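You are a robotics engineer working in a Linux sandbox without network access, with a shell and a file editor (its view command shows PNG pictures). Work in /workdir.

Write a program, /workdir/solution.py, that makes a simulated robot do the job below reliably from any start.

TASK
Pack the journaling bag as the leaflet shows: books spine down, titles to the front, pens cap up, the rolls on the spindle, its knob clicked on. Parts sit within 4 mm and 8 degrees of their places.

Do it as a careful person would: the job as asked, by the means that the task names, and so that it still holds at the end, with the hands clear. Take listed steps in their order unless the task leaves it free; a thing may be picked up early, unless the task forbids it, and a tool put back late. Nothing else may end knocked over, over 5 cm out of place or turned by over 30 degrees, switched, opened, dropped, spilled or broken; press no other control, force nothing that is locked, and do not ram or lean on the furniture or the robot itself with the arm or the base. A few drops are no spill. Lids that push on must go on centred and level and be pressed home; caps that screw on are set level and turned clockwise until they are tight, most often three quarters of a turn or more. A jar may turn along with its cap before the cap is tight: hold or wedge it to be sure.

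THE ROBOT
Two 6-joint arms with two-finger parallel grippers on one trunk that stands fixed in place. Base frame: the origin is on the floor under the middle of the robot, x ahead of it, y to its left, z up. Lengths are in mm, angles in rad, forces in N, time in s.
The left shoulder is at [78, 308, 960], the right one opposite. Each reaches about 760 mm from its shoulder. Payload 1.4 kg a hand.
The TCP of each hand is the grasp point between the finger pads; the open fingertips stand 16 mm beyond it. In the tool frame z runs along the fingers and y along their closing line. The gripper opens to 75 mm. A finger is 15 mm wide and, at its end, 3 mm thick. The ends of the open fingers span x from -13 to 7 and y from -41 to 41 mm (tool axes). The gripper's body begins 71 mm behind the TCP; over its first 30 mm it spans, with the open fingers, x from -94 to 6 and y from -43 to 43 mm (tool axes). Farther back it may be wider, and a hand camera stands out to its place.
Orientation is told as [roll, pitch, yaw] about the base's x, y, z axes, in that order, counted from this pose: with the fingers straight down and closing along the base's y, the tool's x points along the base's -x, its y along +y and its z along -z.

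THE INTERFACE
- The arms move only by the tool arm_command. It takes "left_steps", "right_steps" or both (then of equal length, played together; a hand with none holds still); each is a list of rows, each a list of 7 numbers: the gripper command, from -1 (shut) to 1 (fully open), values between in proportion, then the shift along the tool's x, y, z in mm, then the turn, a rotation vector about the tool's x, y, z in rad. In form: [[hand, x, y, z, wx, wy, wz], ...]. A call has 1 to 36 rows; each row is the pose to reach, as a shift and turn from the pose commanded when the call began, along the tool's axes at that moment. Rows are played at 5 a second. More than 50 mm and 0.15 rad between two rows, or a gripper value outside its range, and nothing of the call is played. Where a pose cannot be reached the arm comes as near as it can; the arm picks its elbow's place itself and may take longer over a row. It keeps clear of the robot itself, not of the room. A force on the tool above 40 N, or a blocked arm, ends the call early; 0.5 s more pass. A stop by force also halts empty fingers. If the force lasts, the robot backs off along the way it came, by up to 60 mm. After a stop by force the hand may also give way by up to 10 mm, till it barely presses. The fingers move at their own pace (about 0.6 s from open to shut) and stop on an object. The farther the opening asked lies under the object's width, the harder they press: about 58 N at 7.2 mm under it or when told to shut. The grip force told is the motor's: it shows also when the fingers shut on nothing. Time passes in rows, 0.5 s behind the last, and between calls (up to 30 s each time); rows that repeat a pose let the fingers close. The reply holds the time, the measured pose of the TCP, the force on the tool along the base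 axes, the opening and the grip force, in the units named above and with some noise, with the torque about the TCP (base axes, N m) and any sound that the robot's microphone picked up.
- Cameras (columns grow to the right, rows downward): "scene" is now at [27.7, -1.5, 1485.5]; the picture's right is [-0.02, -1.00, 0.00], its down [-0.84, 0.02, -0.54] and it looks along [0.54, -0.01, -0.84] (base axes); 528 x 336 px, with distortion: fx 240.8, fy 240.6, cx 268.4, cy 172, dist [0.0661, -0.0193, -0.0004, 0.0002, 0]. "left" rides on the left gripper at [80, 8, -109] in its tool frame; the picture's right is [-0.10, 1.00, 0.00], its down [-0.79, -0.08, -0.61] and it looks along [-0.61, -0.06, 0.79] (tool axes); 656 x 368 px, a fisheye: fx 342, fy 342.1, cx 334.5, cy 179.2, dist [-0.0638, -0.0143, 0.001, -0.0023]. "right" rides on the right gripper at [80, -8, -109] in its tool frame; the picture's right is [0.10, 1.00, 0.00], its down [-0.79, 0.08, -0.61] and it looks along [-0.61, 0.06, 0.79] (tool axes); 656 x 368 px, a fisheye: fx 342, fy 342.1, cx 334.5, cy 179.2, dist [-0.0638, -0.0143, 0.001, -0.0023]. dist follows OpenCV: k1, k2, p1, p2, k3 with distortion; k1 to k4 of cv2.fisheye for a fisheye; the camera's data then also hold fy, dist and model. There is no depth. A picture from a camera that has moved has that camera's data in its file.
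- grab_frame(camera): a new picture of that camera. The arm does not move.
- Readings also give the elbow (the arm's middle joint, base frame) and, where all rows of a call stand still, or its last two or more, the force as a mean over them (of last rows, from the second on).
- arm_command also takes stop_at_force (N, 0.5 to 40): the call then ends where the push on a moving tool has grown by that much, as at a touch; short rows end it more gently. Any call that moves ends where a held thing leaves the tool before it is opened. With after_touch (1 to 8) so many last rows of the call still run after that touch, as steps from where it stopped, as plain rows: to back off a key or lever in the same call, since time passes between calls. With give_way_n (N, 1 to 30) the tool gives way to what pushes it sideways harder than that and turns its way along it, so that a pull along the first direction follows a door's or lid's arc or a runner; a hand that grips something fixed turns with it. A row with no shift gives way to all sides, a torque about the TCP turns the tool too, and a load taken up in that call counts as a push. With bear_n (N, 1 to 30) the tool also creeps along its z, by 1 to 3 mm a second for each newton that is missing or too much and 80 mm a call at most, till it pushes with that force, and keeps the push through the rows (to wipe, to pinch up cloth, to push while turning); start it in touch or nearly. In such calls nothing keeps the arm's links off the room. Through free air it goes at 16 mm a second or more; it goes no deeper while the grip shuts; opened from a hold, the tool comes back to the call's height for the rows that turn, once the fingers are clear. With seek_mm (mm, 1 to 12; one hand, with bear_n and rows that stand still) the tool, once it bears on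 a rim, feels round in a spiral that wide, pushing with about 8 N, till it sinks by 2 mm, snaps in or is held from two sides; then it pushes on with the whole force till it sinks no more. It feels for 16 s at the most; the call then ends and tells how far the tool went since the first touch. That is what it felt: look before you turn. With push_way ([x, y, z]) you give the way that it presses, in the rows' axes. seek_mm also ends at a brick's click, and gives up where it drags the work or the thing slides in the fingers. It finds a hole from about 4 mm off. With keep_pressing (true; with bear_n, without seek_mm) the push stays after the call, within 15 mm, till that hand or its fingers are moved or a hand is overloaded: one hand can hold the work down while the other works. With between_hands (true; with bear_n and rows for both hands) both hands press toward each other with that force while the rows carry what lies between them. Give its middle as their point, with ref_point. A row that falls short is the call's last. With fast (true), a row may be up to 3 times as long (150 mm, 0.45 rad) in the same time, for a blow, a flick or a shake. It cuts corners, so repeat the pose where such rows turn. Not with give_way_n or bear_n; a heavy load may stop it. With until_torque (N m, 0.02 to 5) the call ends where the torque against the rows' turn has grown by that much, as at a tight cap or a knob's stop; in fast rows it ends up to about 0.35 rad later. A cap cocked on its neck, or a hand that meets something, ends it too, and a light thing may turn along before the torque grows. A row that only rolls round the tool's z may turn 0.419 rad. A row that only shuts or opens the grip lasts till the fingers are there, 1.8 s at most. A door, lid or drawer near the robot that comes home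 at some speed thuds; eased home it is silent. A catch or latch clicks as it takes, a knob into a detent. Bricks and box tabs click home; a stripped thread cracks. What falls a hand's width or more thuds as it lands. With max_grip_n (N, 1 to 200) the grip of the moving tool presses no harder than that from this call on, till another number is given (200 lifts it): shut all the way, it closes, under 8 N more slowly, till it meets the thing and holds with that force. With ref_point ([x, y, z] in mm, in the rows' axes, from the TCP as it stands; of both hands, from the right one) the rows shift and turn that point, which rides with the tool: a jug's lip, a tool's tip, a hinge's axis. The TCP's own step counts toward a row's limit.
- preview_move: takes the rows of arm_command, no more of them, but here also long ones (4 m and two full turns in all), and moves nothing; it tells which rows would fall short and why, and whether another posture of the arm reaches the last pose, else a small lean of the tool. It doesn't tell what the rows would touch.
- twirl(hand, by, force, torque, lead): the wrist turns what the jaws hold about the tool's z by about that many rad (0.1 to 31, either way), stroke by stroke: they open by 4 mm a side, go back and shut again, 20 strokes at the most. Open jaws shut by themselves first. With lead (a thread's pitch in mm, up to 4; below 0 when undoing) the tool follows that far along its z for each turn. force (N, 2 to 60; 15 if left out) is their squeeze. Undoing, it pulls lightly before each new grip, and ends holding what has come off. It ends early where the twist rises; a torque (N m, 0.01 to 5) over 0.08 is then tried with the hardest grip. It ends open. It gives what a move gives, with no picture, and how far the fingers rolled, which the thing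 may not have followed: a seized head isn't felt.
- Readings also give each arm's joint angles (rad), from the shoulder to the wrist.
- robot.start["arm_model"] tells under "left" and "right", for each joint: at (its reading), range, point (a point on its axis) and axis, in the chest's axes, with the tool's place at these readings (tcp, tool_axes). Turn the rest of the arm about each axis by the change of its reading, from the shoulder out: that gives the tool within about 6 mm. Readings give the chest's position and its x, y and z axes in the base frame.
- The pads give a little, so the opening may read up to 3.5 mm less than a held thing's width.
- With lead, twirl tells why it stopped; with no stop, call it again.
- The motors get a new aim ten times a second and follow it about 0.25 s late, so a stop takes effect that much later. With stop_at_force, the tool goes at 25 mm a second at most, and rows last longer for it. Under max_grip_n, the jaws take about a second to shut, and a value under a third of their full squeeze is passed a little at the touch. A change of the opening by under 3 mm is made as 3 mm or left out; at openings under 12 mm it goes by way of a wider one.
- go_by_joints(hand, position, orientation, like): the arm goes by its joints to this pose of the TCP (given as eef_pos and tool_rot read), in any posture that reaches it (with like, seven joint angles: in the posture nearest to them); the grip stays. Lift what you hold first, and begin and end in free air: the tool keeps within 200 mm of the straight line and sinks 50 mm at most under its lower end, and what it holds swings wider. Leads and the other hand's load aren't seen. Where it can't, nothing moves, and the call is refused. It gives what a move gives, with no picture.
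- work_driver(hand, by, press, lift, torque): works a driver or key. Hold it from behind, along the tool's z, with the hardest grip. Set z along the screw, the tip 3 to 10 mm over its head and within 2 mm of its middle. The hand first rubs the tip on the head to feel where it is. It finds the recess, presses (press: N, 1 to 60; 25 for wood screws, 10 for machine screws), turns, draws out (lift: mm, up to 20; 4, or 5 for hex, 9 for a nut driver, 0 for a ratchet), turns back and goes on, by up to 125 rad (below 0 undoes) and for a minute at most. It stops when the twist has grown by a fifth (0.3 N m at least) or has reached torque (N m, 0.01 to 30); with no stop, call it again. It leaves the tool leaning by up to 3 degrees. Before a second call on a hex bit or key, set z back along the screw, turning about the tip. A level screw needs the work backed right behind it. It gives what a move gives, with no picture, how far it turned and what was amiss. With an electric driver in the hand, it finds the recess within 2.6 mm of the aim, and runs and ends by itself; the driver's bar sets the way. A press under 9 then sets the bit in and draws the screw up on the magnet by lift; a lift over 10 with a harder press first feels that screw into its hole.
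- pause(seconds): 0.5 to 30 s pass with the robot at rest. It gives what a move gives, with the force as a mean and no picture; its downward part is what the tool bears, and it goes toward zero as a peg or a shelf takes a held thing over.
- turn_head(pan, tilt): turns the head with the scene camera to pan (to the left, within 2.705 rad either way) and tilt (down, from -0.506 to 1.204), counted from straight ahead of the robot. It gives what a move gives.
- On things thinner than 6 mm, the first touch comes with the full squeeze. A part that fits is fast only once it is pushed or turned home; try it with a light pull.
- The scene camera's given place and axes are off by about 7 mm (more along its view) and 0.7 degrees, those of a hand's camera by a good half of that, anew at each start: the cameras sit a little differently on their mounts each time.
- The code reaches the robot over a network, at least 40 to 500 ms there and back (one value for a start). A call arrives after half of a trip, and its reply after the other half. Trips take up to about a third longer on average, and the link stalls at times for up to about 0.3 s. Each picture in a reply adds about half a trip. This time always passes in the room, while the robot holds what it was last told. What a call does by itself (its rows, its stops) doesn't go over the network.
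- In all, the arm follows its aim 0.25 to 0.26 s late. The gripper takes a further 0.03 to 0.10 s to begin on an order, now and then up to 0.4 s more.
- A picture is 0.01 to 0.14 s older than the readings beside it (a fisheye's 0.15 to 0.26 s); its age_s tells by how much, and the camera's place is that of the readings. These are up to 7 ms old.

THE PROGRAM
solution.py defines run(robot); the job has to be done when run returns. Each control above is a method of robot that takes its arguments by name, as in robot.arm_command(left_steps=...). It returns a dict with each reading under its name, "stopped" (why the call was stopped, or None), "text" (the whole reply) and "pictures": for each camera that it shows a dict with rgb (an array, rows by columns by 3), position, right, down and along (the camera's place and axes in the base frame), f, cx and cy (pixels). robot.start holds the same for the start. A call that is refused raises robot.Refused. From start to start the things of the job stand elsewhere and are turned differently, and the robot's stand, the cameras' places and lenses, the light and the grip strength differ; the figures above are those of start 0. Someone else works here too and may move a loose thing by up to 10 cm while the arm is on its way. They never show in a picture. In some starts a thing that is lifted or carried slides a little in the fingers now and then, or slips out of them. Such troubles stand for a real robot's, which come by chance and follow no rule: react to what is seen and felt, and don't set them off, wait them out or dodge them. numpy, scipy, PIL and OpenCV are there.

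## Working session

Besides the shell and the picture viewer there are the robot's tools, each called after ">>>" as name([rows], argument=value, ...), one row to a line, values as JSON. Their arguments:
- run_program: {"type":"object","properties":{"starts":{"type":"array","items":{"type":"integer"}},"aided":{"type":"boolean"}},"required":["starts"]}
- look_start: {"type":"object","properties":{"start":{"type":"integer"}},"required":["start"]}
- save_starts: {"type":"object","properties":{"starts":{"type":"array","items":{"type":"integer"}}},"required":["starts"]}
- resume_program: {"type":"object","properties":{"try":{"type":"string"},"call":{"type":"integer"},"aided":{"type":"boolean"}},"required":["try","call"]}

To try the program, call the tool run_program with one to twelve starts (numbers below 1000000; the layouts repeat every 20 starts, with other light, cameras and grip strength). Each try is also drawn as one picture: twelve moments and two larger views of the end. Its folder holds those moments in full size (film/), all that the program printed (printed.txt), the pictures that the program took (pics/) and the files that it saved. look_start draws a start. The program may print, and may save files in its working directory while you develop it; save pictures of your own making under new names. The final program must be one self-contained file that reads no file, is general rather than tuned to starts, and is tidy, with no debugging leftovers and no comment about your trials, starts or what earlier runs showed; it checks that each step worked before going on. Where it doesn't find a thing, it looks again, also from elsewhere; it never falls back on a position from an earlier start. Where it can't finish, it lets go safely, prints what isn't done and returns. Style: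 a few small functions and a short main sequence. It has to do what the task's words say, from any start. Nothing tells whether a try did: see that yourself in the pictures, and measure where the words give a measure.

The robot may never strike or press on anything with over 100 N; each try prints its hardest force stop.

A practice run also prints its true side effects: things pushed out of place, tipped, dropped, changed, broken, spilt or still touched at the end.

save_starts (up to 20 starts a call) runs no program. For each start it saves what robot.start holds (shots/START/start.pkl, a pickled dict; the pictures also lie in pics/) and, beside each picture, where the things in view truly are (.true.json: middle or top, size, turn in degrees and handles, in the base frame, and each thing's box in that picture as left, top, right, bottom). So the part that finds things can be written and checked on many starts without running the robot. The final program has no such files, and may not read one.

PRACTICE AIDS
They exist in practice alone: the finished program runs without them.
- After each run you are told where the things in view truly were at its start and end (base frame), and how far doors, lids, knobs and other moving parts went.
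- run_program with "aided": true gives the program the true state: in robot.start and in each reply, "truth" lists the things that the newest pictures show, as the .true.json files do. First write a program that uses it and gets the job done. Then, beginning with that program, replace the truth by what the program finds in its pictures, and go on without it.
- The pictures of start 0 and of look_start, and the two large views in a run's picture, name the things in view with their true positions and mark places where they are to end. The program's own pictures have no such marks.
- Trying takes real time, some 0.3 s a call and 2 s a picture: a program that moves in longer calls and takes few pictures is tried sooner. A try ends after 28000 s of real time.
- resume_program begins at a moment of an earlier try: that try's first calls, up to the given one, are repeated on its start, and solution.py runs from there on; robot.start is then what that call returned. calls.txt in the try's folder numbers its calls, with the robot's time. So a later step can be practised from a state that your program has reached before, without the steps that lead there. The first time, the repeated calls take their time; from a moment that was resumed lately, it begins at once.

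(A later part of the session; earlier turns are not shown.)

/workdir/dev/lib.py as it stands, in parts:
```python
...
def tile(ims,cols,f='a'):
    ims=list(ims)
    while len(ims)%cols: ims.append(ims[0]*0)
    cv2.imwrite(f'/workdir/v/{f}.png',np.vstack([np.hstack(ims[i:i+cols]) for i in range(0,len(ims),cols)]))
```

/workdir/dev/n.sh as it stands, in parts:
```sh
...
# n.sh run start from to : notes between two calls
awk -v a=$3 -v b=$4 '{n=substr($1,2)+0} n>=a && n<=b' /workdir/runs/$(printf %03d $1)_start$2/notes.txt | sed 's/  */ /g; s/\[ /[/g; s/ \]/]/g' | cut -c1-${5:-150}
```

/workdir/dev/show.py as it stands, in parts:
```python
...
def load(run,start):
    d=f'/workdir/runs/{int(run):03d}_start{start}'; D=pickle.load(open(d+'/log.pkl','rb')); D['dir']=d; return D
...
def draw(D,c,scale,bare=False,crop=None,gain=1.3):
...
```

>>> run_program(starts=[41,42,44,45,46,47,49])

```text
start 41: the program ran to its end; ended at 967 s after 442 calls; force stops 0; side effects: none; picture: runs/017_start41/film.png
truly, at the start (base frame, mm): journaling bag middle [524.0, -32.0, 805.0], turned -91.0 degrees; ticket album middle [464.0, 230.0, 796.0], turned -91.0 degrees; pocket diary middle [502.0, 230.0, 802.0], turned -91.0 degrees; sketchbook middle [540.0, 229.0, 808.0], turned -91.0 degrees; travel journal middle [578.0, 228.0, 816.0], turned -91.0 degrees; felt pen middle [494.0, -283.0, 823.0], turned -87.0 degrees; felt pen middle [537.0, -229.0, 823.0], turned -87.0 degrees; felt pen middle [451.0, -337.0, 823.0], turned -87.0 degrees; felt pen middle [540.0, -280.0, 823.0], turned -87.0 degrees; felt pen middle [496.0, -335.0, 823.0], turned -87.0 degrees; short ruler middle [495.0, -231.0, 831.0], turned -87.0 degrees; paste stick middle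 [448.0, -285.0, 810.0], turned -87.0 degrees; sleeved eraser middle [399.0, -236.0, 798.0], turned -87.0 degrees; correction roller middle [517.0, -381.0, 786.0], turned 46.0 degrees; peg stamp middle [379.0, -130.0, 780.0], turned -25.0 degrees; small ink pad middle [459.0, -404.0, 777.0], turned 174.0 degrees
truly, at the end (base frame, mm): journaling bag middle [524.0, -40.0, 805.0], turned -93.0 degrees; ticket album middle [525.0, 7.0, 805.0], turned -93.0 degrees; pocket diary middle [544.0, 2.0, 811.0], turned -93.0 degrees; sketchbook middle [561.0, 1.0, 817.0], turned -93.0 degrees; travel journal middle [583.0, 3.0, 825.0], turned -93.0 degrees; felt pen middle [494.0, -283.0, 823.0], turned -87.0 degrees; felt pen middle [537.0, -229.0, 823.0], turned -87.0 degrees; felt pen middle [451.0, -337.0, 823.0], turned -87.0 degrees; felt pen middle [540.0, -280.0, 823.0], turned -87.0 degrees; felt pen middle [496.0, -335.0, 823.0], turned -87.0 degrees; short ruler middle [495.0, -231.0, 831.0], turned -87.0 degrees; paste stick middle [448.0, -285.0, 810.0], turned -87.0 degrees; sleeved eraser middle [399.0, -236.0, 798.0], turned -87.0 degrees; correction roller middle [517.0, -381.0, 786.0], turned 46.0 degrees; peg stamp middle [379.0, -130.0, 780.0], turned -25.0 degrees; small ink pad middle [459.0, -404.0, 777.0], turned 174.0 degrees
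Trying again: the black roll is not where it was.
Trying again: the knob does not go in.
Trying again: the knob does not go in.
Trying again: the knob does not go in.
Trying again: the knob does not go in.
FAILED knob
end real 2378s cpu 155s rss 342 {'go_by_joints': 1, 'arm_command': 1733, 'turn_head': 10, 'grab_frame': 355}

start 42: the program ran to its end; ended at 699 s after 320 calls; force stops 0; side effects: kit bag is still touched; kit diary is still touched; kit sketches is still touched; kit knob is still touched; picture: runs/017_start42/film.png
truly, at the start (base frame, mm): journaling bag middle [396.0, -40.0, 805.0], turned -95.0 degrees; ticket album middle [330.0, 213.0, 796.0], turned -83.0 degrees; pocket diary middle [368.0, 217.0, 802.0], turned -83.0 degrees; sketchbook middle [405.0, 222.0, 808.0], turned -83.0 degrees; travel journal middle [443.0, 227.0, 816.0], turned -83.0 degrees; felt pen middle [414.0, -294.0, 823.0], turned -94.0 degrees; felt pen middle [464.0, -245.0, 823.0], turned -94.0 degrees; felt pen middle [365.0, -343.0, 823.0], turned -94.0 degrees; felt pen middle [460.0, -297.0, 823.0], turned -94.0 degrees; felt pen middle [411.0, -346.0, 823.0], turned -94.0 degrees; short ruler middle [421.0, -243.0, 831.0], turned -94.0 degrees; paste stick middle [368.0, -291.0, 810.0], turned -94.0 degrees; sleeved eraser middle [326.0, -237.0, 798.0], turned -94.0 degrees; correction roller middle [342.0, -409.0, 786.0], turned 4.0 degrees; peg stamp middle [529.0, -19.0, 780.0], turned 14.0 degrees; small ink pad middle [282.0, -366.0, 777.0], turned 61.0 degrees
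truly, at the end (base frame, mm): journaling bag middle [208.0, 510.0, 927.0], turned 51.0 degrees; ticket album middle [195.0, 491.0, 886.0], turned 51.0 degrees; pocket diary middle [178.0, 495.0, 893.0], turned 51.0 degrees; sketchbook middle [159.0, 500.0, 896.0], turned 51.0 degrees; travel journal middle [137.0, 506.0, 900.0], turned 51.0 degrees; felt pen middle [414.0, -294.0, 823.0], turned -94.0 degrees; felt pen middle [464.0, -245.0, 823.0], turned -94.0 degrees; felt pen middle [365.0, -343.0, 823.0], turned -94.0 degrees; felt pen middle [460.0, -297.0, 823.0], turned -94.0 degrees; felt pen middle [411.0, -346.0, 823.0], turned -94.0 degrees; short ruler middle [421.0, -243.0, 831.0], turned -94.0 degrees; paste stick middle [368.0, -291.0, 810.0], turned -94.0 degrees; sleeved eraser middle [326.0, -237.0, 798.0], turned -94.0 degrees; correction roller middle [342.0, -409.0, 786.0], turned 4.0 degrees; peg stamp middle [529.0, -19.0, 780.0], turned 14.0 degrees; small ink pad middle [282.0, -366.0, 777.0], turned 61.0 degrees
Trying again: the knob does not go in.
Trying again: the bag is not to be seen.
Trying again: the bag is not to be seen.
Trying again: the bag is not to be seen.
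Trying again: the bag is not to be seen.
Trying again: the bag is not to be seen.
FAILED knob
end real 2081s cpu 188s rss 324 {'go_by_joints': 1, 'arm_command': 1126, 'turn_head': 406, 'grab_frame': 235}

start 44: the program ran to its end; ended at 790 s after 290 calls; force stops 0; side effects: mesh pouch was pushed out of place; picture: runs/017_start44/film.png
truly, at the start (base frame, mm): journaling bag middle [504.0, -7.0, 805.0], turned -76.0 degrees; ticket album middle [384.0, 269.0, 796.0], turned -96.0 degrees; pocket diary middle [422.0, 265.0, 802.0], turned -96.0 degrees; sketchbook middle [460.0, 260.0, 808.0], turned -96.0 degrees; travel journal middle [498.0, 256.0, 816.0], turned -96.0 degrees; felt pen middle [486.0, -266.0, 823.0], turned -80.0 degrees; felt pen middle [523.0, -206.0, 823.0], turned -80.0 degrees; felt pen middle [450.0, -325.0, 823.0], turned -80.0 degrees; felt pen middle [532.0, -258.0, 823.0], turned -80.0 degrees; felt pen middle [495.0, -317.0, 823.0], turned -80.0 degrees; short ruler middle [481.0, -214.0, 831.0], turned -80.0 degrees; paste stick middle [441.0, -273.0, 810.0], turned -80.0 degrees; sleeved eraser middle [387.0, -230.0, 798.0], turned -80.0 degrees; correction roller middle [340.0, -195.0, 786.0], turned -56.0 degrees; peg stamp middle [334.0, -112.0, 780.0], turned 51.0 degrees; small ink pad middle [325.0, -250.0, 777.0], turned 80.0 degrees
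truly, at the end (base frame, mm): journaling bag middle [504.0, -7.0, 805.0], turned -76.0 degrees; ticket album middle [493.0, 37.0, 805.0], turned -76.0 degrees; pocket diary middle [509.0, 39.0, 811.0], turned -76.0 degrees; sketchbook middle [529.0, 46.0, 817.0], turned -76.0 degrees; travel journal middle [548.0, 52.0, 825.0], turned -76.0 degrees; felt pen middle [486.0, -264.0, 823.0], turned -80.0 degrees; felt pen middle [523.0, -205.0, 823.0], turned -80.0 degrees; felt pen middle [450.0, -323.0, 823.0], turned -80.0 degrees; felt pen middle [532.0, -256.0, 823.0], turned -80.0 degrees; felt pen middle [495.0, -315.0, 823.0], turned -80.0 degrees; short ruler middle [481.0, -212.0, 831.0], turned -80.0 degrees; paste stick middle [441.0, -272.0, 810.0], turned -80.0 degrees; sleeved eraser middle [387.0, -229.0, 798.0], turned -80.0 degrees; correction roller middle [340.0, -195.0, 786.0], turned -56.0 degrees; peg stamp middle [334.0, -112.0, 780.0], turned 51.0 degrees; small ink pad middle [325.0, -250.0, 777.0], turned 80.0 degrees
Trying again: the right arm is held up.
Trying again: the right arm is held up.
Trying again: the right arm is held up.
Trying again: the right arm is held up.
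Trying again: the right arm is held up.
Trying again: the knob is not to be seen.
FAILED knob
end real 1737s cpu 140s rss 349 {'go_by_joints': 2, 'arm_command': 1197, 'turn_head': 1, 'grab_frame': 258}

start 45: the program ran to its end; ended at 674 s after 277 calls; force stops 0; side effects: kit diary is still touched; kit sketches is still touched; kit knob is still touched; picture: runs/017_start45/film.png
truly, at the start (base frame, mm): journaling bag middle [384.0, -46.0, 805.0], turned -90.0 degrees; ticket album middle [270.0, 216.0, 796.0], turned -85.0 degrees; pocket diary middle [308.0, 220.0, 802.0], turned -85.0 degrees; sketchbook middle [346.0, 224.0, 808.0], turned -85.0 degrees; travel journal middle [383.0, 227.0, 816.0], turned -85.0 degrees; felt pen middle [373.0, -295.0, 823.0], turned -90.0 degrees; felt pen middle [419.0, -243.0, 823.0], turned -90.0 degrees; felt pen middle [327.0, -347.0, 823.0], turned -90.0 degrees; felt pen middle [419.0, -295.0, 823.0], turned -90.0 degrees; felt pen middle [373.0, -347.0, 823.0], turned -90.0 degrees; short ruler middle [376.0, -243.0, 831.0], turned -90.0 degrees; paste stick middle [327.0, -295.0, 810.0], turned -90.0 degrees; sleeved eraser middle [281.0, -243.0, 798.0], turned -90.0 degrees; correction roller middle [279.0, -183.0, 786.0], turned -117.0 degrees; peg stamp middle [256.0, -391.0, 780.0], turned -157.0 degrees; small ink pad middle [505.0, -248.0, 777.0], turned 136.0 degrees
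truly, at the end (base frame, mm): journaling bag middle [212.0, 511.0, 921.0], turned 50.0 degrees; ticket album middle [198.0, 492.0, 880.0], turned 50.0 degrees; pocket diary middle [181.0, 496.0, 890.0], turned 51.0 degrees; sketchbook middle [162.0, 502.0, 892.0], turned 50.0 degrees; travel journal middle [139.0, 510.0, 895.0], turned 50.0 degrees; felt pen middle [373.0, -295.0, 823.0], turned -90.0 degrees; felt pen middle [419.0, -243.0, 823.0], turned -90.0 degrees; felt pen middle [327.0, -347.0, 823.0], turned -90.0 degrees; felt pen middle [419.0, -295.0, 823.0], turned -90.0 degrees; felt pen middle [373.0, -347.0, 823.0], turned -90.0 degrees; short ruler middle [376.0, -243.0, 831.0], turned -90.0 degrees; paste stick middle [327.0, -295.0, 810.0], turned -90.0 degrees; sleeved eraser middle [281.0, -243.0, 798.0], turned -90.0 degrees; correction roller middle [251.0, -168.0, 758.0], turned -117.0 degrees; peg stamp middle [256.0, -391.0, 780.0], turned -157.0 degrees; small ink pad middle [505.0, -248.0, 777.0], turned 136.0 degrees
Trying again: the bag is not where it was.
Trying again: the black roll is not where it was.
Trying again: the bag is not where it was.
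Trying again: the bag is not to be seen.
Trying again: the bag is not to be seen.
Trying again: the bag is not to be seen.
Trying again: the bag is not to be seen.
Trying again: the bag is not to be seen.
FAILED knob
end real 1818s cpu 187s rss 318 {'go_by_joints': 2, 'arm_command': 924, 'turn_head': 344, 'grab_frame': 225}

start 46: the program ran to its end; ended at 760 s after 305 calls; force stops 0; side effects: kit bag is still touched; kit diary is still touched; kit sketches is still touched; kit knob is still touched; picture: runs/017_start46/film.png
truly, at the start (base frame, mm): journaling bag middle [434.0, -43.0, 805.0], turned -89.0 degrees; ticket album middle [334.0, 214.0, 796.0], turned -87.0 degrees; pocket diary middle [372.0, 216.0, 802.0], turned -87.0 degrees; sketchbook middle [410.0, 218.0, 808.0], turned -87.0 degrees; travel journal middle [448.0, 220.0, 816.0], turned -87.0 degrees; felt pen middle [410.0, -282.0, 823.0], turned -87.0 degrees; felt pen middle [453.0, -228.0, 823.0], turned -87.0 degrees; felt pen middle [366.0, -336.0, 823.0], turned -87.0 degrees; felt pen middle [456.0, -280.0, 823.0], turned -87.0 degrees; felt pen middle [412.0, -334.0, 823.0], turned -87.0 degrees; short ruler middle [411.0, -230.0, 831.0], turned -87.0 degrees; paste stick middle [364.0, -284.0, 810.0], turned -87.0 degrees; sleeved eraser middle [316.0, -234.0, 798.0], turned -87.0 degrees; correction roller middle [310.0, -157.0, 786.0], turned 5.0 degrees; peg stamp middle [529.0, -209.0, 780.0], turned 113.0 degrees; small ink pad middle [351.0, -407.0, 777.0], turned 168.0 degrees
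truly, at the end (base frame, mm): journaling bag middle [219.0, 502.0, 925.0], turned 43.0 degrees; ticket album middle [204.0, 485.0, 884.0], turned 43.0 degrees; pocket diary middle [187.0, 490.0, 894.0], turned 44.0 degrees; sketchbook middle [167.0, 498.0, 895.0], turned 43.0 degrees; travel journal middle [147.0, 504.0, 901.0], turned 43.0 degrees; felt pen middle [410.0, -282.0, 823.0], turned -87.0 degrees; felt pen middle [453.0, -228.0, 823.0], turned -87.0 degrees; felt pen middle [366.0, -336.0, 823.0], turned -87.0 degrees; felt pen middle [456.0, -280.0, 823.0], turned -87.0 degrees; felt pen middle [412.0, -334.0, 823.0], turned -87.0 degrees; short ruler middle [411.0, -230.0, 831.0], turned -87.0 degrees; paste stick middle [364.0, -284.0, 810.0], turned -87.0 degrees; sleeved eraser middle [316.0, -234.0, 798.0], turned -87.0 degrees; correction roller middle [310.0, -157.0, 786.0], turned 5.0 degrees; peg stamp middle [529.0, -209.0, 780.0], turned 113.0 degrees; small ink pad middle [351.0, -407.0, 777.0], turned 168.0 degrees
Trying again: the black roll is not where it was.
Trying again: the bag is not where it was.
Trying again: the bag is not to be seen.
Trying again: the bag is not to be seen.
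Trying again: the bag is not to be seen.
Trying again: the bag is not to be seen.
Trying again: the bag is not to be seen.
FAILED knob
end real 2074s cpu 194s rss 327 {'go_by_joints': 2, 'arm_command': 1081, 'turn_head': 374, 'grab_frame': 273}

start 47: the program ran to its end; ended at 1272 s after 502 calls; force stops 0; side effects: kit knob is still touched; picture: runs/017_start47/film.png
truly, at the start (base frame, mm): journaling bag middle [476.0, -162.0, 805.0], turned -90.0 degrees; ticket album middle [476.0, 109.0, 796.0], turned -90.0 degrees; pocket diary middle [514.0, 109.0, 802.0], turned -90.0 degrees; sketchbook middle [552.0, 109.0, 808.0], turned -90.0 degrees; travel journal middle [590.0, 109.0, 816.0], turned -90.0 degrees; felt pen middle [523.0, -395.0, 823.0], turned -90.0 degrees; felt pen middle [569.0, -343.0, 823.0], turned -90.0 degrees; felt pen middle [477.0, -447.0, 823.0], turned -90.0 degrees; felt pen middle [569.0, -395.0, 823.0], turned -90.0 degrees; felt pen middle [523.0, -447.0, 823.0], turned -90.0 degrees; short ruler middle [527.0, -343.0, 831.0], turned -90.0 degrees; paste stick middle [477.0, -395.0, 810.0], turned -90.0 degrees; sleeved eraser middle [431.0, -343.0, 798.0], turned -90.0 degrees; correction roller middle [664.0, -257.0, 786.0], turned 177.0 degrees; peg stamp middle [610.0, -344.0, 780.0], turned -19.0 degrees; small ink pad middle [384.0, -489.0, 777.0], turned -132.0 degrees
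truly, at the end (base frame, mm): journaling bag middle [477.0, -162.0, 805.0], turned -89.0 degrees; ticket album middle [476.0, -118.0, 805.0], turned -89.0 degrees; pocket diary middle [493.0, -118.0, 811.0], turned -89.0 degrees; sketchbook middle [514.0, -115.0, 817.0], turned -89.0 degrees; travel journal middle [533.0, -115.0, 825.0], turned -89.0 degrees; felt pen middle [523.0, -395.0, 823.0], turned -90.0 degrees; felt pen middle [569.0, -343.0, 823.0], turned -90.0 degrees; felt pen middle [477.0, -447.0, 823.0], turned -90.0 degrees; felt pen middle [569.0, -395.0, 823.0], turned -90.0 degrees; felt pen middle [523.0, -447.0, 823.0], turned -90.0 degrees; short ruler middle [527.0, -343.0, 831.0], turned -90.0 degrees; paste stick middle [477.0, -395.0, 810.0], turned -90.0 degrees; sleeved eraser middle [431.0, -343.0, 798.0], turned -90.0 degrees; correction roller middle [664.0, -257.0, 786.0], turned 177.0 degrees; peg stamp middle [610.0, -344.0, 780.0], turned -19.0 degrees; small ink pad middle [384.0, -489.0, 777.0], turned -132.0 degrees
Trying again: the bag is not where it was.
Trying again: the pocket diary is not where it was.
Trying again: the bag is not where it was.
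Trying again: the teal roll is not where it was.
Trying again: the grip on the knob has failed.
Trying again: the knob does not go in.
Trying again: the knob does not go in.
Trying again: the knob does not go in.
Trying again: the knob does not go in.
FAILED knob
end real 2859s cpu 173s rss 353 {'go_by_joints': 2, 'arm_command': 2053, 'turn_head': 14, 'grab_frame': 467}

start 49: the program ran to its end; ended at 679 s after 286 calls; force stops 0; side effects: kit book holder tipped; kit book holder on the floor; kit bag is still touched; kit knob is still touched; picture: runs/017_start49/film.png
truly, at the start (base frame, mm): journaling bag middle [406.0, 57.0, 805.0], turned -92.0 degrees; ticket album middle [326.0, 303.0, 796.0], turned -87.0 degrees; pocket diary middle [364.0, 306.0, 802.0], turned -87.0 degrees; sketchbook middle [402.0, 308.0, 808.0], turned -87.0 degrees; travel journal middle [440.0, 310.0, 816.0], turned -87.0 degrees; felt pen middle [409.0, -182.0, 823.0], turned -93.0 degrees; felt pen middle [457.0, -132.0, 823.0], turned -93.0 degrees; felt pen middle [361.0, -231.0, 823.0], turned -93.0 degrees; felt pen middle [455.0, -184.0, 823.0], turned -93.0 degrees; felt pen middle [406.0, -234.0, 823.0], turned -93.0 degrees; short ruler middle [415.0, -130.0, 831.0], turned -93.0 degrees; paste stick middle [363.0, -179.0, 810.0], turned -93.0 degrees; sleeved eraser middle [319.0, -125.0, 798.0], turned -93.0 degrees; correction roller middle [552.0, 51.0, 786.0], turned 146.0 degrees; peg stamp middle [529.0, -111.0, 780.0], turned -10.0 degrees; small ink pad middle [557.0, -68.0, 777.0], turned 84.0 degrees
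truly, at the end (base frame, mm): journaling bag middle [200.0, 514.0, 920.0], turned 40.0 degrees; ticket album middle [183.0, 498.0, 879.0], turned 40.0 degrees; pocket diary middle [167.0, 503.0, 885.0], turned 40.0 degrees; sketchbook middle [149.0, 509.0, 891.0], turned 40.0 degrees; travel journal middle [128.0, 516.0, 898.0], turned 40.0 degrees; felt pen middle [409.0, -182.0, 823.0], turned -93.0 degrees; felt pen middle [457.0, -132.0, 823.0], turned -93.0 degrees; felt pen middle [361.0, -231.0, 823.0], turned -93.0 degrees; felt pen middle [455.0, -184.0, 823.0], turned -93.0 degrees; felt pen middle [406.0, -234.0, 823.0], turned -93.0 degrees; short ruler middle [415.0, -130.0, 831.0], turned -93.0 degrees; paste stick middle [363.0, -179.0, 810.0], turned -93.0 degrees; sleeved eraser middle [319.0, -125.0, 798.0], turned -93.0 degrees; correction roller middle [552.0, 51.0, 786.0], turned 146.0 degrees; peg stamp middle [529.0, -111.0, 780.0], turned -10.0 degrees; small ink pad middle [557.0, -68.0, 777.0], turned 84.0 degrees
Trying again: the bag is not where it was.
Trying again: the bag is not to be seen.
Trying again: the bag is not to be seen.
Trying again: the bag is not to be seen.
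Trying again: the bag is not to be seen.
Trying again: the bag is not to be seen.
FAILED knob
end real 1896s cpu 183s rss 335 {'go_by_joints': 2, 'arm_command': 935, 'turn_head': 398, 'grab_frame': 250}
```

```bash
cd /workdir; for s in 42 45 46; do echo == $s; awk '/===== knob/{p=1} p' runs/017_start$s/notes.txt | sed 's/  */ /g; s/\[ /[/g; s/ \]/]/g' | cut -c1-130 | head -44; done
```

```text
== 42
[179] ===== knob
[179] PLAN knob left 1.4 w16 [1. -3.9 24.9] [-0.1 0.5 -0.9] bag [85. 32.]
[181] look l knob:0.45/249/1.0
[183] look l knob:0.37/271/1.1
[186] look l knob:0.33>0.36/268/4.1
[186] taken 16.6 [-0.1 -0.1 1.6 -0.1 0. -0.1]
[186] insertion cost 0.3 gap 0
[188] look l bag:0.55/1083/1.5 block:0.53/512/0.2 knob:0.34/290/7.9 correc:0.39/123/0.4 ink pa:0.44/153/1.6
[189] move [-0. 0. 9. 1.] [1. 1.] [0. 0.] xyz [0.5 0.5 15.5] deg [0. 0.2 -0.] F [-0.3 0.1 -0.3]
[190] look l bag:0.54/1077/1.4 block:0.52/470/1.0 knob:0.32>0.37/341/5.3 correc:0.33>0.41/128/1.6 ink pa:0.42/157/2.5
[191] move [-0. 0. -7. 1.] [1. 1.] [0. 0.] xyz [1.3 -6.1 -5.5] deg [-1.2 -0.1 -0.] F [-2.8 1.7 6.5]
[192] look l bag:0.60/1006/0.8 block:0.53/387/0.5 knob:0.33/360/6.7 correc:0.39>0.44/118/8.6 ink pa:0.47/155/0.3
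[193] move [0. 0. -14. 0.] [-1.5 6.7] [0. 0.] xyz [1.2 -6.1 -5.5] deg [-1.1 -0.1 -0.1] F [-1.4 1.7 9.2]
[193] ENTER knob True
[194] slide -20 [-3.3 4.8 -5.8] [-1.5 2.8 10.4]
[195] slide -30 [-3.5 4.9 -6.4] [-4.2 4. 13.3]
[196] TEXT heard: snap
[196] slide -40 [-3.9 5.4 -7.6] [-3.9 3.7 15.2]
[197] slide -50 [-3.8 5. -8.2] [-5.1 5.4 17.8]
[198] slide -60 [-3.9 4.8 -8.5] [-5.1 6.4 20.1]
[199] slide -70 [-4. 4.4 -9.2] [-6.9 9.2 21.9]
[200] slide -80 [-3.9 4. -9.6] [-9. 11.6 24.3]
[201] slide -90 [-3.9 4.2 -12.2] [-10.6 12.6 27.6]
[202] slide -14 [-3.1 3.1 -6.1] [-3.4 4.9 -0.6]
[202] CLICK False xyz [1.6 -4.2 -6.1] deg [-0.2 -0.1 0.2] F [-3.4 4.9 -0.6]
[203] slide 12 [-4.1 4.7 -4.4] [-3. 1.2 -5.9]
[204] move [-0. 0. 9. 1.] [0. 1.4] [0. 0.] xyz [2.1 -6.4 -5.] deg [-1.8 -0.8 0.1] F [-0.4 0.1 -3.8]
[205] look l bag:0.60/1021/0.7 block:0.51/392/1.3 knob:0.35/362/3.3 correc:0.38>0.43/120/7.9 ink pa:0.50/153/0.3
[206] move [-0. 0. -7. 1.] [0. 1.4] [0. 0.] xyz [1.9 -6.3 -6.2] deg [-1.5 -0.6 -0.] F [-0.5 -0.4 4.6]
[207] look l bag:0.61/1045/0.3 block:0.48/394/0.7 knob:0.35/357/0.5 correc:0.34>0.41/118/9.3 ink pa:0.47/150/0.3
[208] move [0. 0. -14. 0.] [-2. 6.6] [0. 0.] xyz [1.9 -6.4 -6.4] deg [-1.2 -0.4 -0.1] F [-1.9 3. 5.8]
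[208] ENTER knob True
[209] slide -20 [-5. 4. -6.5] [-0.9 1. 9.5]
[210] slide -30 [-5. 4.1 -6.9] [-1.6 2.5 10.1]
[211] slide -40 [-5.1 3.6 -7.6] [-3. 4.4 13.4]
[212] slide -50 [-5.2 3.6 -8.] [-3.9 6.2 14.7]
[213] slide -60 [-5.2 3.7 -8.4] [-4.4 5.4 18.]
[214] slide -70 [-5.1 3.4 -9.1] [-6.2 8.6 19.9]
[215] slide -80 [-5. 3.1 -9.5] [-6.8 9. 23.5]
[216] slide -90 [-4.9 2.8 -10.] [-7.7 10.7 25.2]
[217] slide -14 [-3.8 2.8 -5.8] [-3.7 3.6 -3.2]
[217] CLICK False xyz [2.4 -4.1 -5.8] deg [-0.1 -0.2 0.1] F [-3.7 3.6 -3.2]
[218] slide 12 [-3.4 3.3 -4.2] [-2.3 1.2 -7.2]
[219] move [-0. 0. 9. 1.] [1.4 -0.] [0. 0.] xyz [2.2 -5. -4.6] deg [-1.6 -0.8 0.1] F [0.4 -2.8 -4.5]
== 45
[209] ===== knob
[209] PLAN knob left 1.4 w16 [1. -3.9 24.9] [-0.1 0.5 -0.9] bag [85. 32.]
[211] look l knob:0.47/254/1.7
[213] look l knob:0.42/277/0.5
[216] look l knob:0.39/277/9.2
[216] taken 16.9 [2.9 -0.2 2.5 0.1 0.9 0.1]
[216] insertion cost 0.7 gap 5
[218] look l bag:0.49/1132/0.6 block:0.50/465/0.2 knob:0.34/293/4.3 correc:0.58/74/0.3 peg st:0.54/109/0.6
[219] move [-0. 0. 9. 1.] [-1. 1.] [0. 0.] xyz [-1.3 -0.4 10.3] deg [0.3 -0. 0.1] F [1.8 -2.4 0.1]
[220] look l bag:0.53/1087/0.7 block:0.53/417/0.1 knob:0.33/309/8.2 correc:0.51/156/0.2 peg st:0.51/108/0.3
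[221] move [-0. 0. -7. 1.] [-1. 1.] [0. 0.] xyz [0.2 -0. -7.7] deg [-0.1 0. -0.2] F [0.2 0. 0.9]
[222] look l bag:0.57/1054/0.7 block:0.51/367/0.6 knob:0.27>0.31/318/2.7 correc:0.46/223/0.2 peg st:0.54/104/0.1
[223] move [0. 0. -14. 0.] [-0.3 0.6] [0. 0.] xyz [0.3 0.5 -9.2] deg [0.1 0. -0.3] F [0.5 -0.3 4.7]
[223] ENTER knob True
[224] slide -20 [0.2 -0.5 -9.5] [1.8 -1.4 8.2]
[225] slide -30 [0.1 -0.7 -10.4] [-0.7 1. 11.]
[226] slide -40 [-0. -0.9 -10.8] [-2.8 3.6 11.8]
[227] TEXT heard: snap
[227] slide -50 [-0.5 -0.5 -12.1] [-3.3 3.7 14.5]
[228] slide -60 [-0.5 -0.9 -12.8] [-4.1 4.7 16.2]
[229] slide -70 [-0.5 -1.1 -13.2] [-5.6 6.4 19.9]
[230] slide -80 [-0.8 -1.4 -13.7] [-6.7 7. 22.]
[231] slide -90 [-0.6 -1.6 -14.2] [-7.2 9.5 25.2]
[232] slide -14 [-0.4 -1.5 -10.] [-2.2 3.5 -3.9]
[232] CLICK False xyz [1. 1.4 -9.9] deg [0.6 0.3 -0.3] F [-2.2 3.5 -3.9]
[233] slide 12 [-5.5 2.9 -1.3] [-2.7 1.6 -6.3]
[234] move [-0. 0. 9. 1.] [0. 1.4] [0. 0.] xyz [3.8 -5.7 -2.3] deg [-1.5 -1. -0.6] F [0.8 -2.6 -3.9]
[235] look l bag:0.16>0.30/1256/11.5 block:0.46/415/1.7 knob:0.33/337/0.8 correc:0.45>0.48/217/0.5 peg st:0.51/109/0.2
[235] MISHAP the bag is not where it was
[236] slide 80 [-11.6 10.3 41.2] [3.2 -4.7 -5.5]
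[245] MISHAP the bag is not to be seen
[253] MISHAP the bag is not to be seen
[261] MISHAP the bag is not to be seen
[269] MISHAP the bag is not to be seen
[277] MISHAP the bag is not to be seen
[277] FAILED knob [-79. -31.6 -80.9] [127.6 -98.1]
== 46
[206] ===== knob
[206] PLAN knob left 1.5 w16 [1. -3.9 24.9] [-0.1 0.5 -0.9] bag [85. 32.]
[208] look l rack:0.64/254/1.1 knob:0.45/254/2.0
[210] look l rack:0.63/362/0.7 knob:0.39>0.42/276/1.3
[213] look l rack:0.63/342/0.9 knob:0.30>0.33/297/7.1
[213] taken 16.4 [-0.4 -0. 1.1 -0. -0.3 -0.]
[213] insertion cost 0.4 gap 0
[215] look l bag:0.52/987/2.7 block:0.53/455/0.8 knob:0.35/303/0.8
[216] move [-0. 0. 9. 1.] [-1.4 0.] [0. 0.] xyz [0.2 0.3 8.7] deg [-0.1 0. 0.] F [0.2 -0.4 0.1]
[217] look l bag:0.54/976/2.7 block:0.54/415/1.1 knob:0.36/313/1.0
[218] move [-0. 0. -7. 1.] [-1.4 0.] [0. 0.] xyz [-0.1 1.5 -1.5] deg [0.7 0.2 0.1] F [3.1 -3.4 1.6]
[219] look l bag:0.57/914/1.8 block:0.54/366/0.5 knob:0.31/318/0.2
[220] move [1.9 0. -11. 0.] [0.4 -1.7] [0. 0.] xyz [0.5 -1. -5.4] deg [1. 0.2 0.1] F [-2.7 2.7 -0.1]
[221] move [0. 0. -14. 0.] [0.4 -1.7] [0. 0.] xyz [0.7 -0.7 -8.6] deg [0.4 0. -0.] F [-2.9 3.3 -0.8]
[221] ENTER knob True
[222] slide -20 [-0.7 0.2 -12.2] [-5.1 3.6 4.2]
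[223] slide -30 [-0.5 -0.1 -12.5] [-0.2 -0.7 7.7]
[224] slide -40 [-0.8 0. -13.4] [-0.5 0.5 10.6]
[225] slide -50 [-0.8 -0.1 -14.1] [-1.5 1.5 13.2]
[226] TEXT heard: snap
[226] slide -60 [-0.7 0.6 -16.] [-3.5 3.9 15.1]
[227] slide -70 [-0.6 0.3 -16.7] [-5. 4.5 15.9]
[228] slide -80 [-0.5 -0.2 -17.6] [-6.7 7.1 18.2]
[229] slide -90 [-0.2 -0.2 -18.6] [-7. 7.8 20.4]
[230] slide -14 [-1.4 0.4 -11.3] [-1.2 1.1 -3.9]
[230] CLICK False xyz [1. -0.8 -11.3] deg [0.6 -0. 0.1] F [-1.2 1.1 -3.9]
[231] slide 12 [-2.4 0.9 -9.9] [-2.7 2.6 -6.9]
[232] move [-0. 0. 9. 1.] [1.4 -0.] [0. 0.] xyz [2. -2.4 -10.] deg [-1.4 -0.5 -0.] F [0. -1.4 -5.1]
[233] look l bag:0.44>0.59/1028/2.2 block:0.55/363/1.0 knob:0.26>0.30/397/5.1
[234] move [-0. 0. -7. 1.] [1.4 -0.] [0. 0.] xyz [0.2 -0.2 -10.6] deg [-0.5 -0.4 0.3] F [4.2 -4.2 -2.]
[235] look l bag:0.60/1015/0.6 block:0.56/365/0.2 knob:0.28>0.30/379/5.1
[236] move [0. 0. -14. 0.] [-0. 0.4] [0. 0.] xyz [0.4 -0.3 -11.2] deg [-0.1 -0.4 0.3] F [1.8 -3.9 0.2]
[236] ENTER knob True
[237] slide -20 [-0.3 0.4 -11.8] [3. -2.1 1.5]
[238] slide -30 [-0.8 -0.1 -13.3] [-1.2 0.7 3.1]
[239] slide -40 [-0.7 0.1 -14.6] [-0.5 0.9 7.7]
[240] slide -50 [-0.7 -0.2 -15.1] [-2.4 2.9 9.9]
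[241] slide -60 [-0.7 -0.3 -16.2] [-2.2 2.3 13.]
[242] slide -70 [-0.6 -0.4 -17.1] [-4.3 4.4 14.7]
[243] slide -80 [-0.7 -0.3 -18.1] [-7.3 6.4 15.8]
[244] slide -90 [-0.3 -1. -18.9] [-7.1 7.2 20.]
[245] slide -14 [-1.9 0.3 -11.3] [-1.5 -0.5 -5.3]
[245] CLICK False xyz [1.6 -1.2 -11.3] deg [-0. -0.2 -0.1] F [-1.5 -0.5 -5.3]
[246] slide 12 [-4. 1.1 -6.4] [2.9 -4.1 -4.5]
```

```bash
cd /workdir; for s in 41 47 49; do echo == $s; awk '/===== knob/{p=1} p' runs/017_start$s/notes.txt | grep -v slide | sed 's/  */ /g; s/\[ /[/g; s/ \]/]/g' | cut -c1-120 | head -$([ $s = 49 ] && echo 16 || echo 36); done; grep -c snap runs/017_*/notes.txt
```

```text
== 41
[203] ===== knob
[203] PLAN knob left 1.9 w16 [-5.5 1.5 23.7] [0.7 -0.2 -0.7] bag [85. 32.]
[205] look l bag:0.58/182/1.2 rack:0.51/1056/0.4 knob:0.42/270/2.1
[207] look l bag:0.57/166/1.9 rack:0.31/791/1.9 knob:0.34/266/1.4
[210] look l bag:0.56/174/1.3 rack:0.43/999/1.5 knob:0.35>0.43/296/10.3
[210] taken 16.3 [-2.5 -0.1 8.7 -0.3 -0.1 -0.2]
[210] insertion cost 0.7 gap 5
[212] look l bag:0.57/798/1.4 block:0.56/341/0.5 knob:0.38>0.41/249/0.8 correc:0.53/67/0.4 ink pa:0.69/65/0.3
[213] move [-0. 0. 9. 1.] [1. 1.] [0. 0.] xyz [-0.1 0.6 15.6] deg [0. -0.3 -0.1] F [1.6 -1.7 -0.3]
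[214] look l bag:0.57/847/0.7 block:0.57/297/0.5 knob:0.41/287/0.4 correc:0.53/67/0.3 ink pa:0.71/65/0.1
[215] move [-0. 0. -7. 1.] [1. 1.] [0. 0.] xyz [3.4 -0.2 1.9] deg [-0.3 -1.3 0.1] F [2.1 -0.7 3.1]
[216] look l bag:0.55/922/1.4 block:0.55/258/0.5 knob:0.41/296/0.4 correc:0.57/64/0.1 ink pa:0.68/62/0.2
[217] move [3.8 0. -11. 0.] [-2.9 0.4] [0. 0.] xyz [0.6 0.1 2.1] deg [-0.5 -1.8 0.1] F [-3.8 2.5 1.9]
[218] move [0. 0. -14. 0.] [-2.9 0.4] [0. 0.] xyz [4.9 -0.4 1.9] deg [-0.5 -2. 0.2] F [-3.9 3.4 2.6]
[218] ENTER knob False
[220] move [-0. 0. 9. 1.] [-1. 1.] [0. 0.] xyz [-0.4 0.6 3.1] deg [-0. 0.3 0.2] F [0.3 -0.3 0.]
[221] look l bag:0.55/929/0.5 block:0.55/283/0.3 knob:0.41/292/0.3 correc:0.58/62/0.1 ink pa:0.70/62/0.1
[222] move [-0. 0. -7. 1.] [-1. 1.] [0. 0.] xyz [2.1 0. 2.8] deg [-0.1 -0.7 0.1] F [1.4 -1.8 2.]
[223] look l bag:0.55/932/0.4 block:0.53/243/0.2 knob:0.41/301/0.5 correc:0.58/67/0.2 ink pa:0.71/65/0.1
[224] move [3.8 0. -11. 0.] [-1.6 -0.6] [0. 0.] xyz [0.5 0.8 1.8] deg [-0.2 -1.5 0.2] F [-3.3 2. 1.5]
[225] move [0. 0. -14. 0.] [-1.6 -0.6] [0. 0.] xyz [2.9 0.5 1.9] deg [-0.2 -1.6 0.3] F [-4.5 3. 2.1]
[225] ENTER knob False
[227] move [-0. 0. 9. 1.] [-1. 1.] [0. 0.] xyz [-0.8 2.1 7.9] deg [-0.1 0.3 0.3] F [-0.1 0.6 0.3]
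[228] look l bag:0.55/924/0.5 block:0.54/295/0.4 knob:0.41/299/0.7 correc:0.56/67/0.2 ink pa:0.70/70/0.1
[229] move [-0. 0. -7. 1.] [-1. 1.] [0. 0.] xyz [3.2 2.3 2.5] deg [-0.2 -0.8 0.2] F [2.4 -1.3 2.6]
[230] look l bag:0.55/915/0.8 block:0.56/265/0.3 knob:0.40/292/0.4 correc:0.56/67/0.2 ink pa:0.68/62/0.1
[231] move [2.8 0. -11. 0.] [-2.7 -2.1] [0. 0.] xyz [2.9 2.4 2.1] deg [0. -1.6 0.5] F [-5.4 5. 1.6]
[232] move [0. 0. -14. 0.] [-2.7 -2.1] [0. 0.] xyz [4.2 2.1 2.2] deg [-0. -1.7 0.4] F [-4. 2.7 3.4]
[232] ENTER knob False
[234] move [-0. 0. 9. 1.] [0. 1.4] [0. 0.] xyz [1. 1.9 3.4] deg [0.1 0.1 0.2] F [-2.4 0.4 0.]
[235] look l bag:0.55/937/0.8 block:0.54/300/0.7 knob:0.41/297/0.2 correc:0.51/69/0.3 ink pa:0.72/62/0.1
[236] move [-0. 0. -7. 1.] [0. 1.4] [0. 0.] xyz [1.3 0. 3.] deg [-0.3 -0.7 -0.1] F [4. -2.4 2.7]
[237] look l bag:0.55/944/1.1 block:0.54/276/0.3 knob:0.42/291/0.3 correc:0.53/64/0.2 ink pa:0.70/65/0.2
[238] move [2. 0. -11. 0.] [-0.7 -0.5] [0. 0.] xyz [1.5 0.8 1.9] deg [-0.3 -1.5 0.1] F [-3. 3.1 1.6]
[239] move [0. 0. -14. 0.] [-0.7 -0.5] [0. 0.] xyz [2.8 0.6 1.5] deg [-0.3 -1.4 0.1] F [-2.9 1.7 2.7]
[239] ENTER knob False
== 47
[256] ===== knob
[256] PLAN knob right 2.6 w16 [-4.5 -4.5 22.9] [0.6 0.6 -0.6] bag [85. 32.]
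[258] look r rack:0.64/1113/1.5 knob:0.35>0.40/133/2.1
[260] look r rack:0.45/261/3.9 knob:0.35/42/0.3
[263] look r rack:0.30/1054/1.4 knob:0.41/44/0.1
[266] look r rack:0.33/1035/0.6 knob:0.46/46/0.3
[267] MISHAP the grip on the knob has failed
[273] look l rack:0.44/162/0.8
[276] look l bag:0.45/747/1.4 rack:0.52/1659/1.9
[278] look l rack:0.55/987/1.6
[278] appraise 3 21 0.34 [497.9 242.2]
[280] look l bag:0.35/373/2.8 rack:0.49/1666/1.1 correc:0.37>0.41/89/1.3
[280] appraise 1 21 0.30 [497.5 241.1]
[282] look l bag:0.38/279/4.3 rack:0.48/1099/2.2
[282] appraise 1 21 0.39 [499. 241.9]
[282] found knob [499. 241.9] 3.0
[282] PLAN knob right 2.6 w16 [-4.5 -4.5 22.9] [0.6 0.6 -0.6] bag [85. 32.]
[286] look r rack:0.62/1187/0.4 knob:0.48/157/1.8
[288] look r rack:0.44>0.48/273/5.6 knob:0.39/103/2.0
[291] look r rack:0.30>0.48/409/0.7 knob:0.32/107/1.7
[291] taken 16.5 [-2. -0.2 -1.9 -0.2 0.4 -0.2]
[291] insertion cost 0.3 gap 0
[293] look r bag:0.56/377/2.6 block:0.53/135/0.3 knob:0.22>0.41/268/0.6 correc:0.47/131/0.5 peg st:0.61/105/0.3
[294] move [-0. 0. 9. 1.] [1.4 -0.] [0. 0.] xyz [1.6 0.3 11.1] deg [0.2 -0.2 -0.] F [-0.3 0.6 0.]
[295] look r bag:0.50/529/1.2 block:0.52/190/0.4 knob:0.43/269/0.5 correc:0.42>0.48/106/1.0
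[296] move [-0. 0. -7. 1.] [1.4 -0.] [0. 0.] xyz [1.6 3.3 0.6] deg [1. -0.2 -0.2] F [-1.3 -0.7 4.1]
[297] look r bag:0.54/731/1.1 block:0.52/135/0.4 knob:0.45/271/0.1 correc:0.49/64/0.2
[298] move [1.9 0. -11. 0.] [-1.3 -4.] [0. 0.] xyz [3.4 3.6 1.2] deg [1.5 -0.9 -0.4] F [-5. -1.2 5.4]
[299] move [0. 0. -14. 0.] [-1.3 -4.] [0. 0.] xyz [3.5 6.7 1.1] deg [1.6 -1.1 -0.3] F [-5. -0.3 6.]
[299] ENTER knob False
[301] move [-0. 0. 9. 1.] [1.4 -0.] [0. 0.] xyz [2. 2.8 13.5] deg [0.7 -0.3 0.3] F [-0.8 0.1 0.9]
[302] look r bag:0.47>0.53/560/0.4 block:0.54/173/0.1 knob:0.44/269/0.3 correc:0.47/109/0.1
[303] move [-0. 0. -7. 1.] [1.4 -0.] [0. 0.] xyz [3.2 1.6 0.9] deg [0.7 -0.5 -0.3] F [-1.4 0.8 3.9]
[304] look r bag:0.53/723/0.6 block:0.52/142/0.3 knob:0.41/270/0.1 correc:0.40>0.52/66/0.3
[305] move [4. 0. -11. 0.] [-3. -2.7] [0. 0.] xyz [0.5 1.4 0.9] deg [1.4 -1.1 -0.3] F [-3.3 -0.4 3.9]
[306] move [0. 0. -14. 0.] [-3. -2.7] [0. 0.] xyz [0.6 4.5 0.8] deg [1.4 -1.2 -0.1] F [-4.5 -0.5 4.8]
== 49
[218] ===== knob
[218] PLAN knob left 1.1 w16 [-1.5 -1.5 25.7] [0.2 0.2 -1.] bag [85. 32.]
[220] look l rack:0.48/267/0.6 knob:0.41/245/1.5
[222] look l rack:0.34>0.40/233/2.5 knob:0.33/287/1.4
[225] look l rack:0.35>0.42/245/1.8 knob:0.30>0.34/285/3.8
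[225] taken 16.7 [2.9 0.1 -1.7 -0.1 -0.1 -0.3]
[225] insertion cost 0.3 gap 0
[227] look l bag:0.51/1011/2.4 block:0.49/620/0.3 knob:0.25>0.33/411/4.8 ink pa:0.58/225/0.2
[228] move [-0. 0. 9. 1.] [1. 1.] [0. 0.] xyz [3.6 1. 11.1] deg [0.3 -0.4 -0.2] F [1.5 -2.2 0.3]
[229] look l bag:0.53/1030/2.3 block:0.48/617/0.8 knob:0.27>0.33/384/4.9 ink pa:0.56/235/0.4
[230] move [-0. 0. -7. 1.] [1. 1.] [0. 0.] xyz [0.7 0.8 -5.2] deg [0.3 -0.4 -0.1] F [2. -2.6 0.9]
[231] look l bag:0.59/1115/0.6 block:0.51/546/0.3 knob:0.28>0.32/419/3.3 ink pa:0.61/202/0.3
[232] move [0. 0. -14. 0.] [-1.1 0.1] [0. 0.] xyz [0.4 1.4 -10.5] deg [0.4 -0.5 -0.2] F [1.4 -1.9 1.]
[232] ENTER knob True
[236] TEXT heard: snap
[241] CLICK False xyz [1.5 1. -12.6] deg [0.7 -0.7 -0.1] F [-3.7 2.9 -6.1]
runs/017_start41/notes.txt:0
runs/017_start42/notes.txt:1
runs/017_start44/notes.txt:0
runs/017_start45/notes.txt:1
runs/017_start46/notes.txt:1
runs/017_start47/notes.txt:0
runs/017_start49/notes.txt:1
```

```bash
cd /workdir/dev; export OMP_NUM_THREADS=1 OPENBLAS_NUM_THREADS=1; rm -f ../v/a.png; python - <<'E'
from show import *
ims=[]
for st,calls in ((42,(181,183,186,188,190,192)),(46,(208,210,213,215,217,219))):
    D=load(17,st)
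    ims+=[draw(D,c,2,True,('knob',130),1.6) for c in calls]; ims+=[draw(D,c,2,False,('knob',130),1.6) for c in calls]
tile(ims,6)
E
```

```text
(no output)
```

View /workdir/v/a.png

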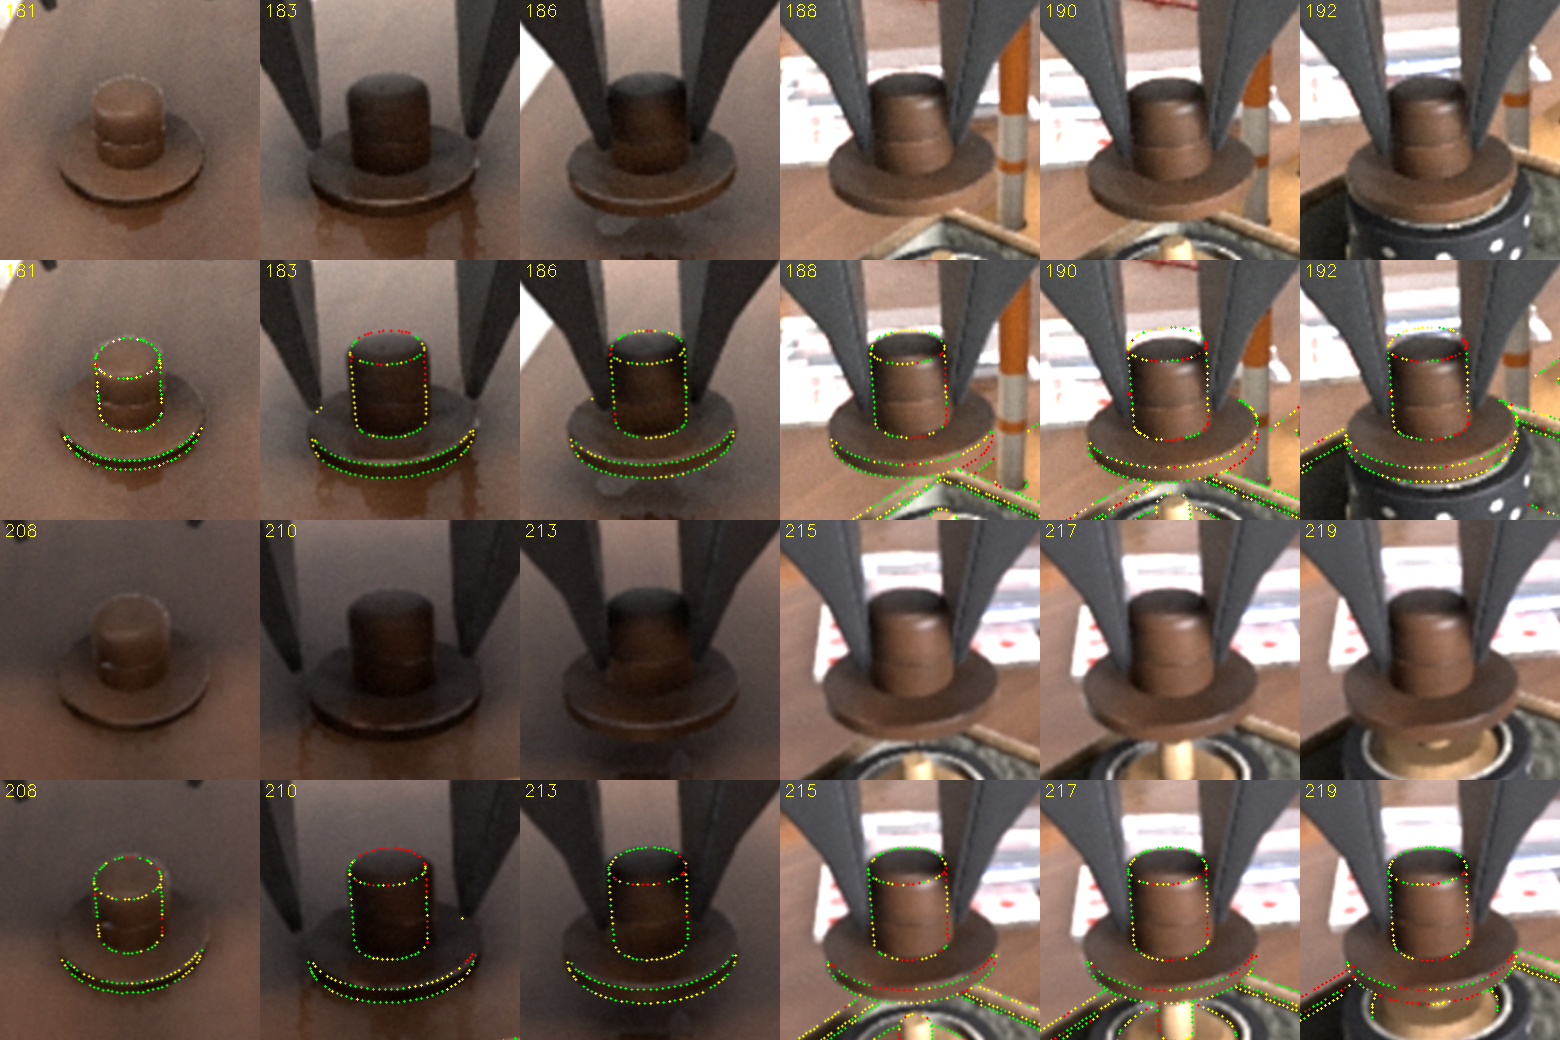

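```bash
cd /workdir/dev; export OMP_NUM_THREADS=1 OPENBLAS_NUM_THREADS=1; cat pf.py; rm -f ../v/a.png; python - <<'E'
from show import *
ims=[]
for st,calls in ((42,(188,)),(46,(215,)),(41,(212,)),(47,(295,)),(49,(229,)),(45,(218,))):
    D=load(17,st)
    ims+=[draw(D,c,4.5,True,('knob',110),1.6) for c in calls]
tile(ims,3)
E
```

```text
# parametric shape fits on logged views
from show import *
import lib, functools
lib.layers_of=functools.lru_cache(maxsize=80)(lib.layers_of.__wrapped__)
def cases(runs,names,minlen=300,most=30,minq=0.25,seed=0):
    C=[]
    for r in runs:
        for d in sorted(glob.glob(f'/workdir/runs/{r:03d}_*')):
            D=load(r,d.split('start')[-1])
            C+=[(D,s['call'],n) for s in D['shots'] for n in names if n in s['fits'] and s['fits'][n][1]>minlen and s['fits'][n][0]>minq]
    out=[]
    for i in np.random.default_rng(seed).permutation(len(C))[:most]:
        D,c,n=C[i]; v,sc=view_of(D,c); out.append([v,n,sc[n][1],[x for k,x in sc.items() if k!=n]])
    return out
def score(C,make,p,update=False,spread=sigmas(.5,.5,.004,.004)):
    shapes={n:make(n,p) for n in {c[1] for c in C}}; Q=[]
    for c in C:
        lib.RANDOM=np.random.default_rng(1); f=fit_outline(c[0],shapes[c[1]],c[2],covariance(spread),c[3]); Q.append(f.quality)
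        if update: c[2]=c[2]@pose_of(f.step)
    return np.mean(Q)
def tune(C,make,p,steps,rounds=2):
    for r in range(rounds):
        score(C,make,p,True,sigmas(1.5,1.5,.01,.01)); best=score(C,make,p); print('start',f'{best:.3f}',flush=True)
        for k,st in steps.items():
            for sg in (1,-1):
                moved=False
                while True:
                    q={**p,k:round(p[k]+sg*st/(r+1),3)}
                    try: s=score(C,make,q)
                    except Exception: s=0
                    if s>best+0.001: best,p,moved=s,q,True
                    else: break
                if moved: break
        print(f'{best:.3f}',p,flush=True)
    return p
```

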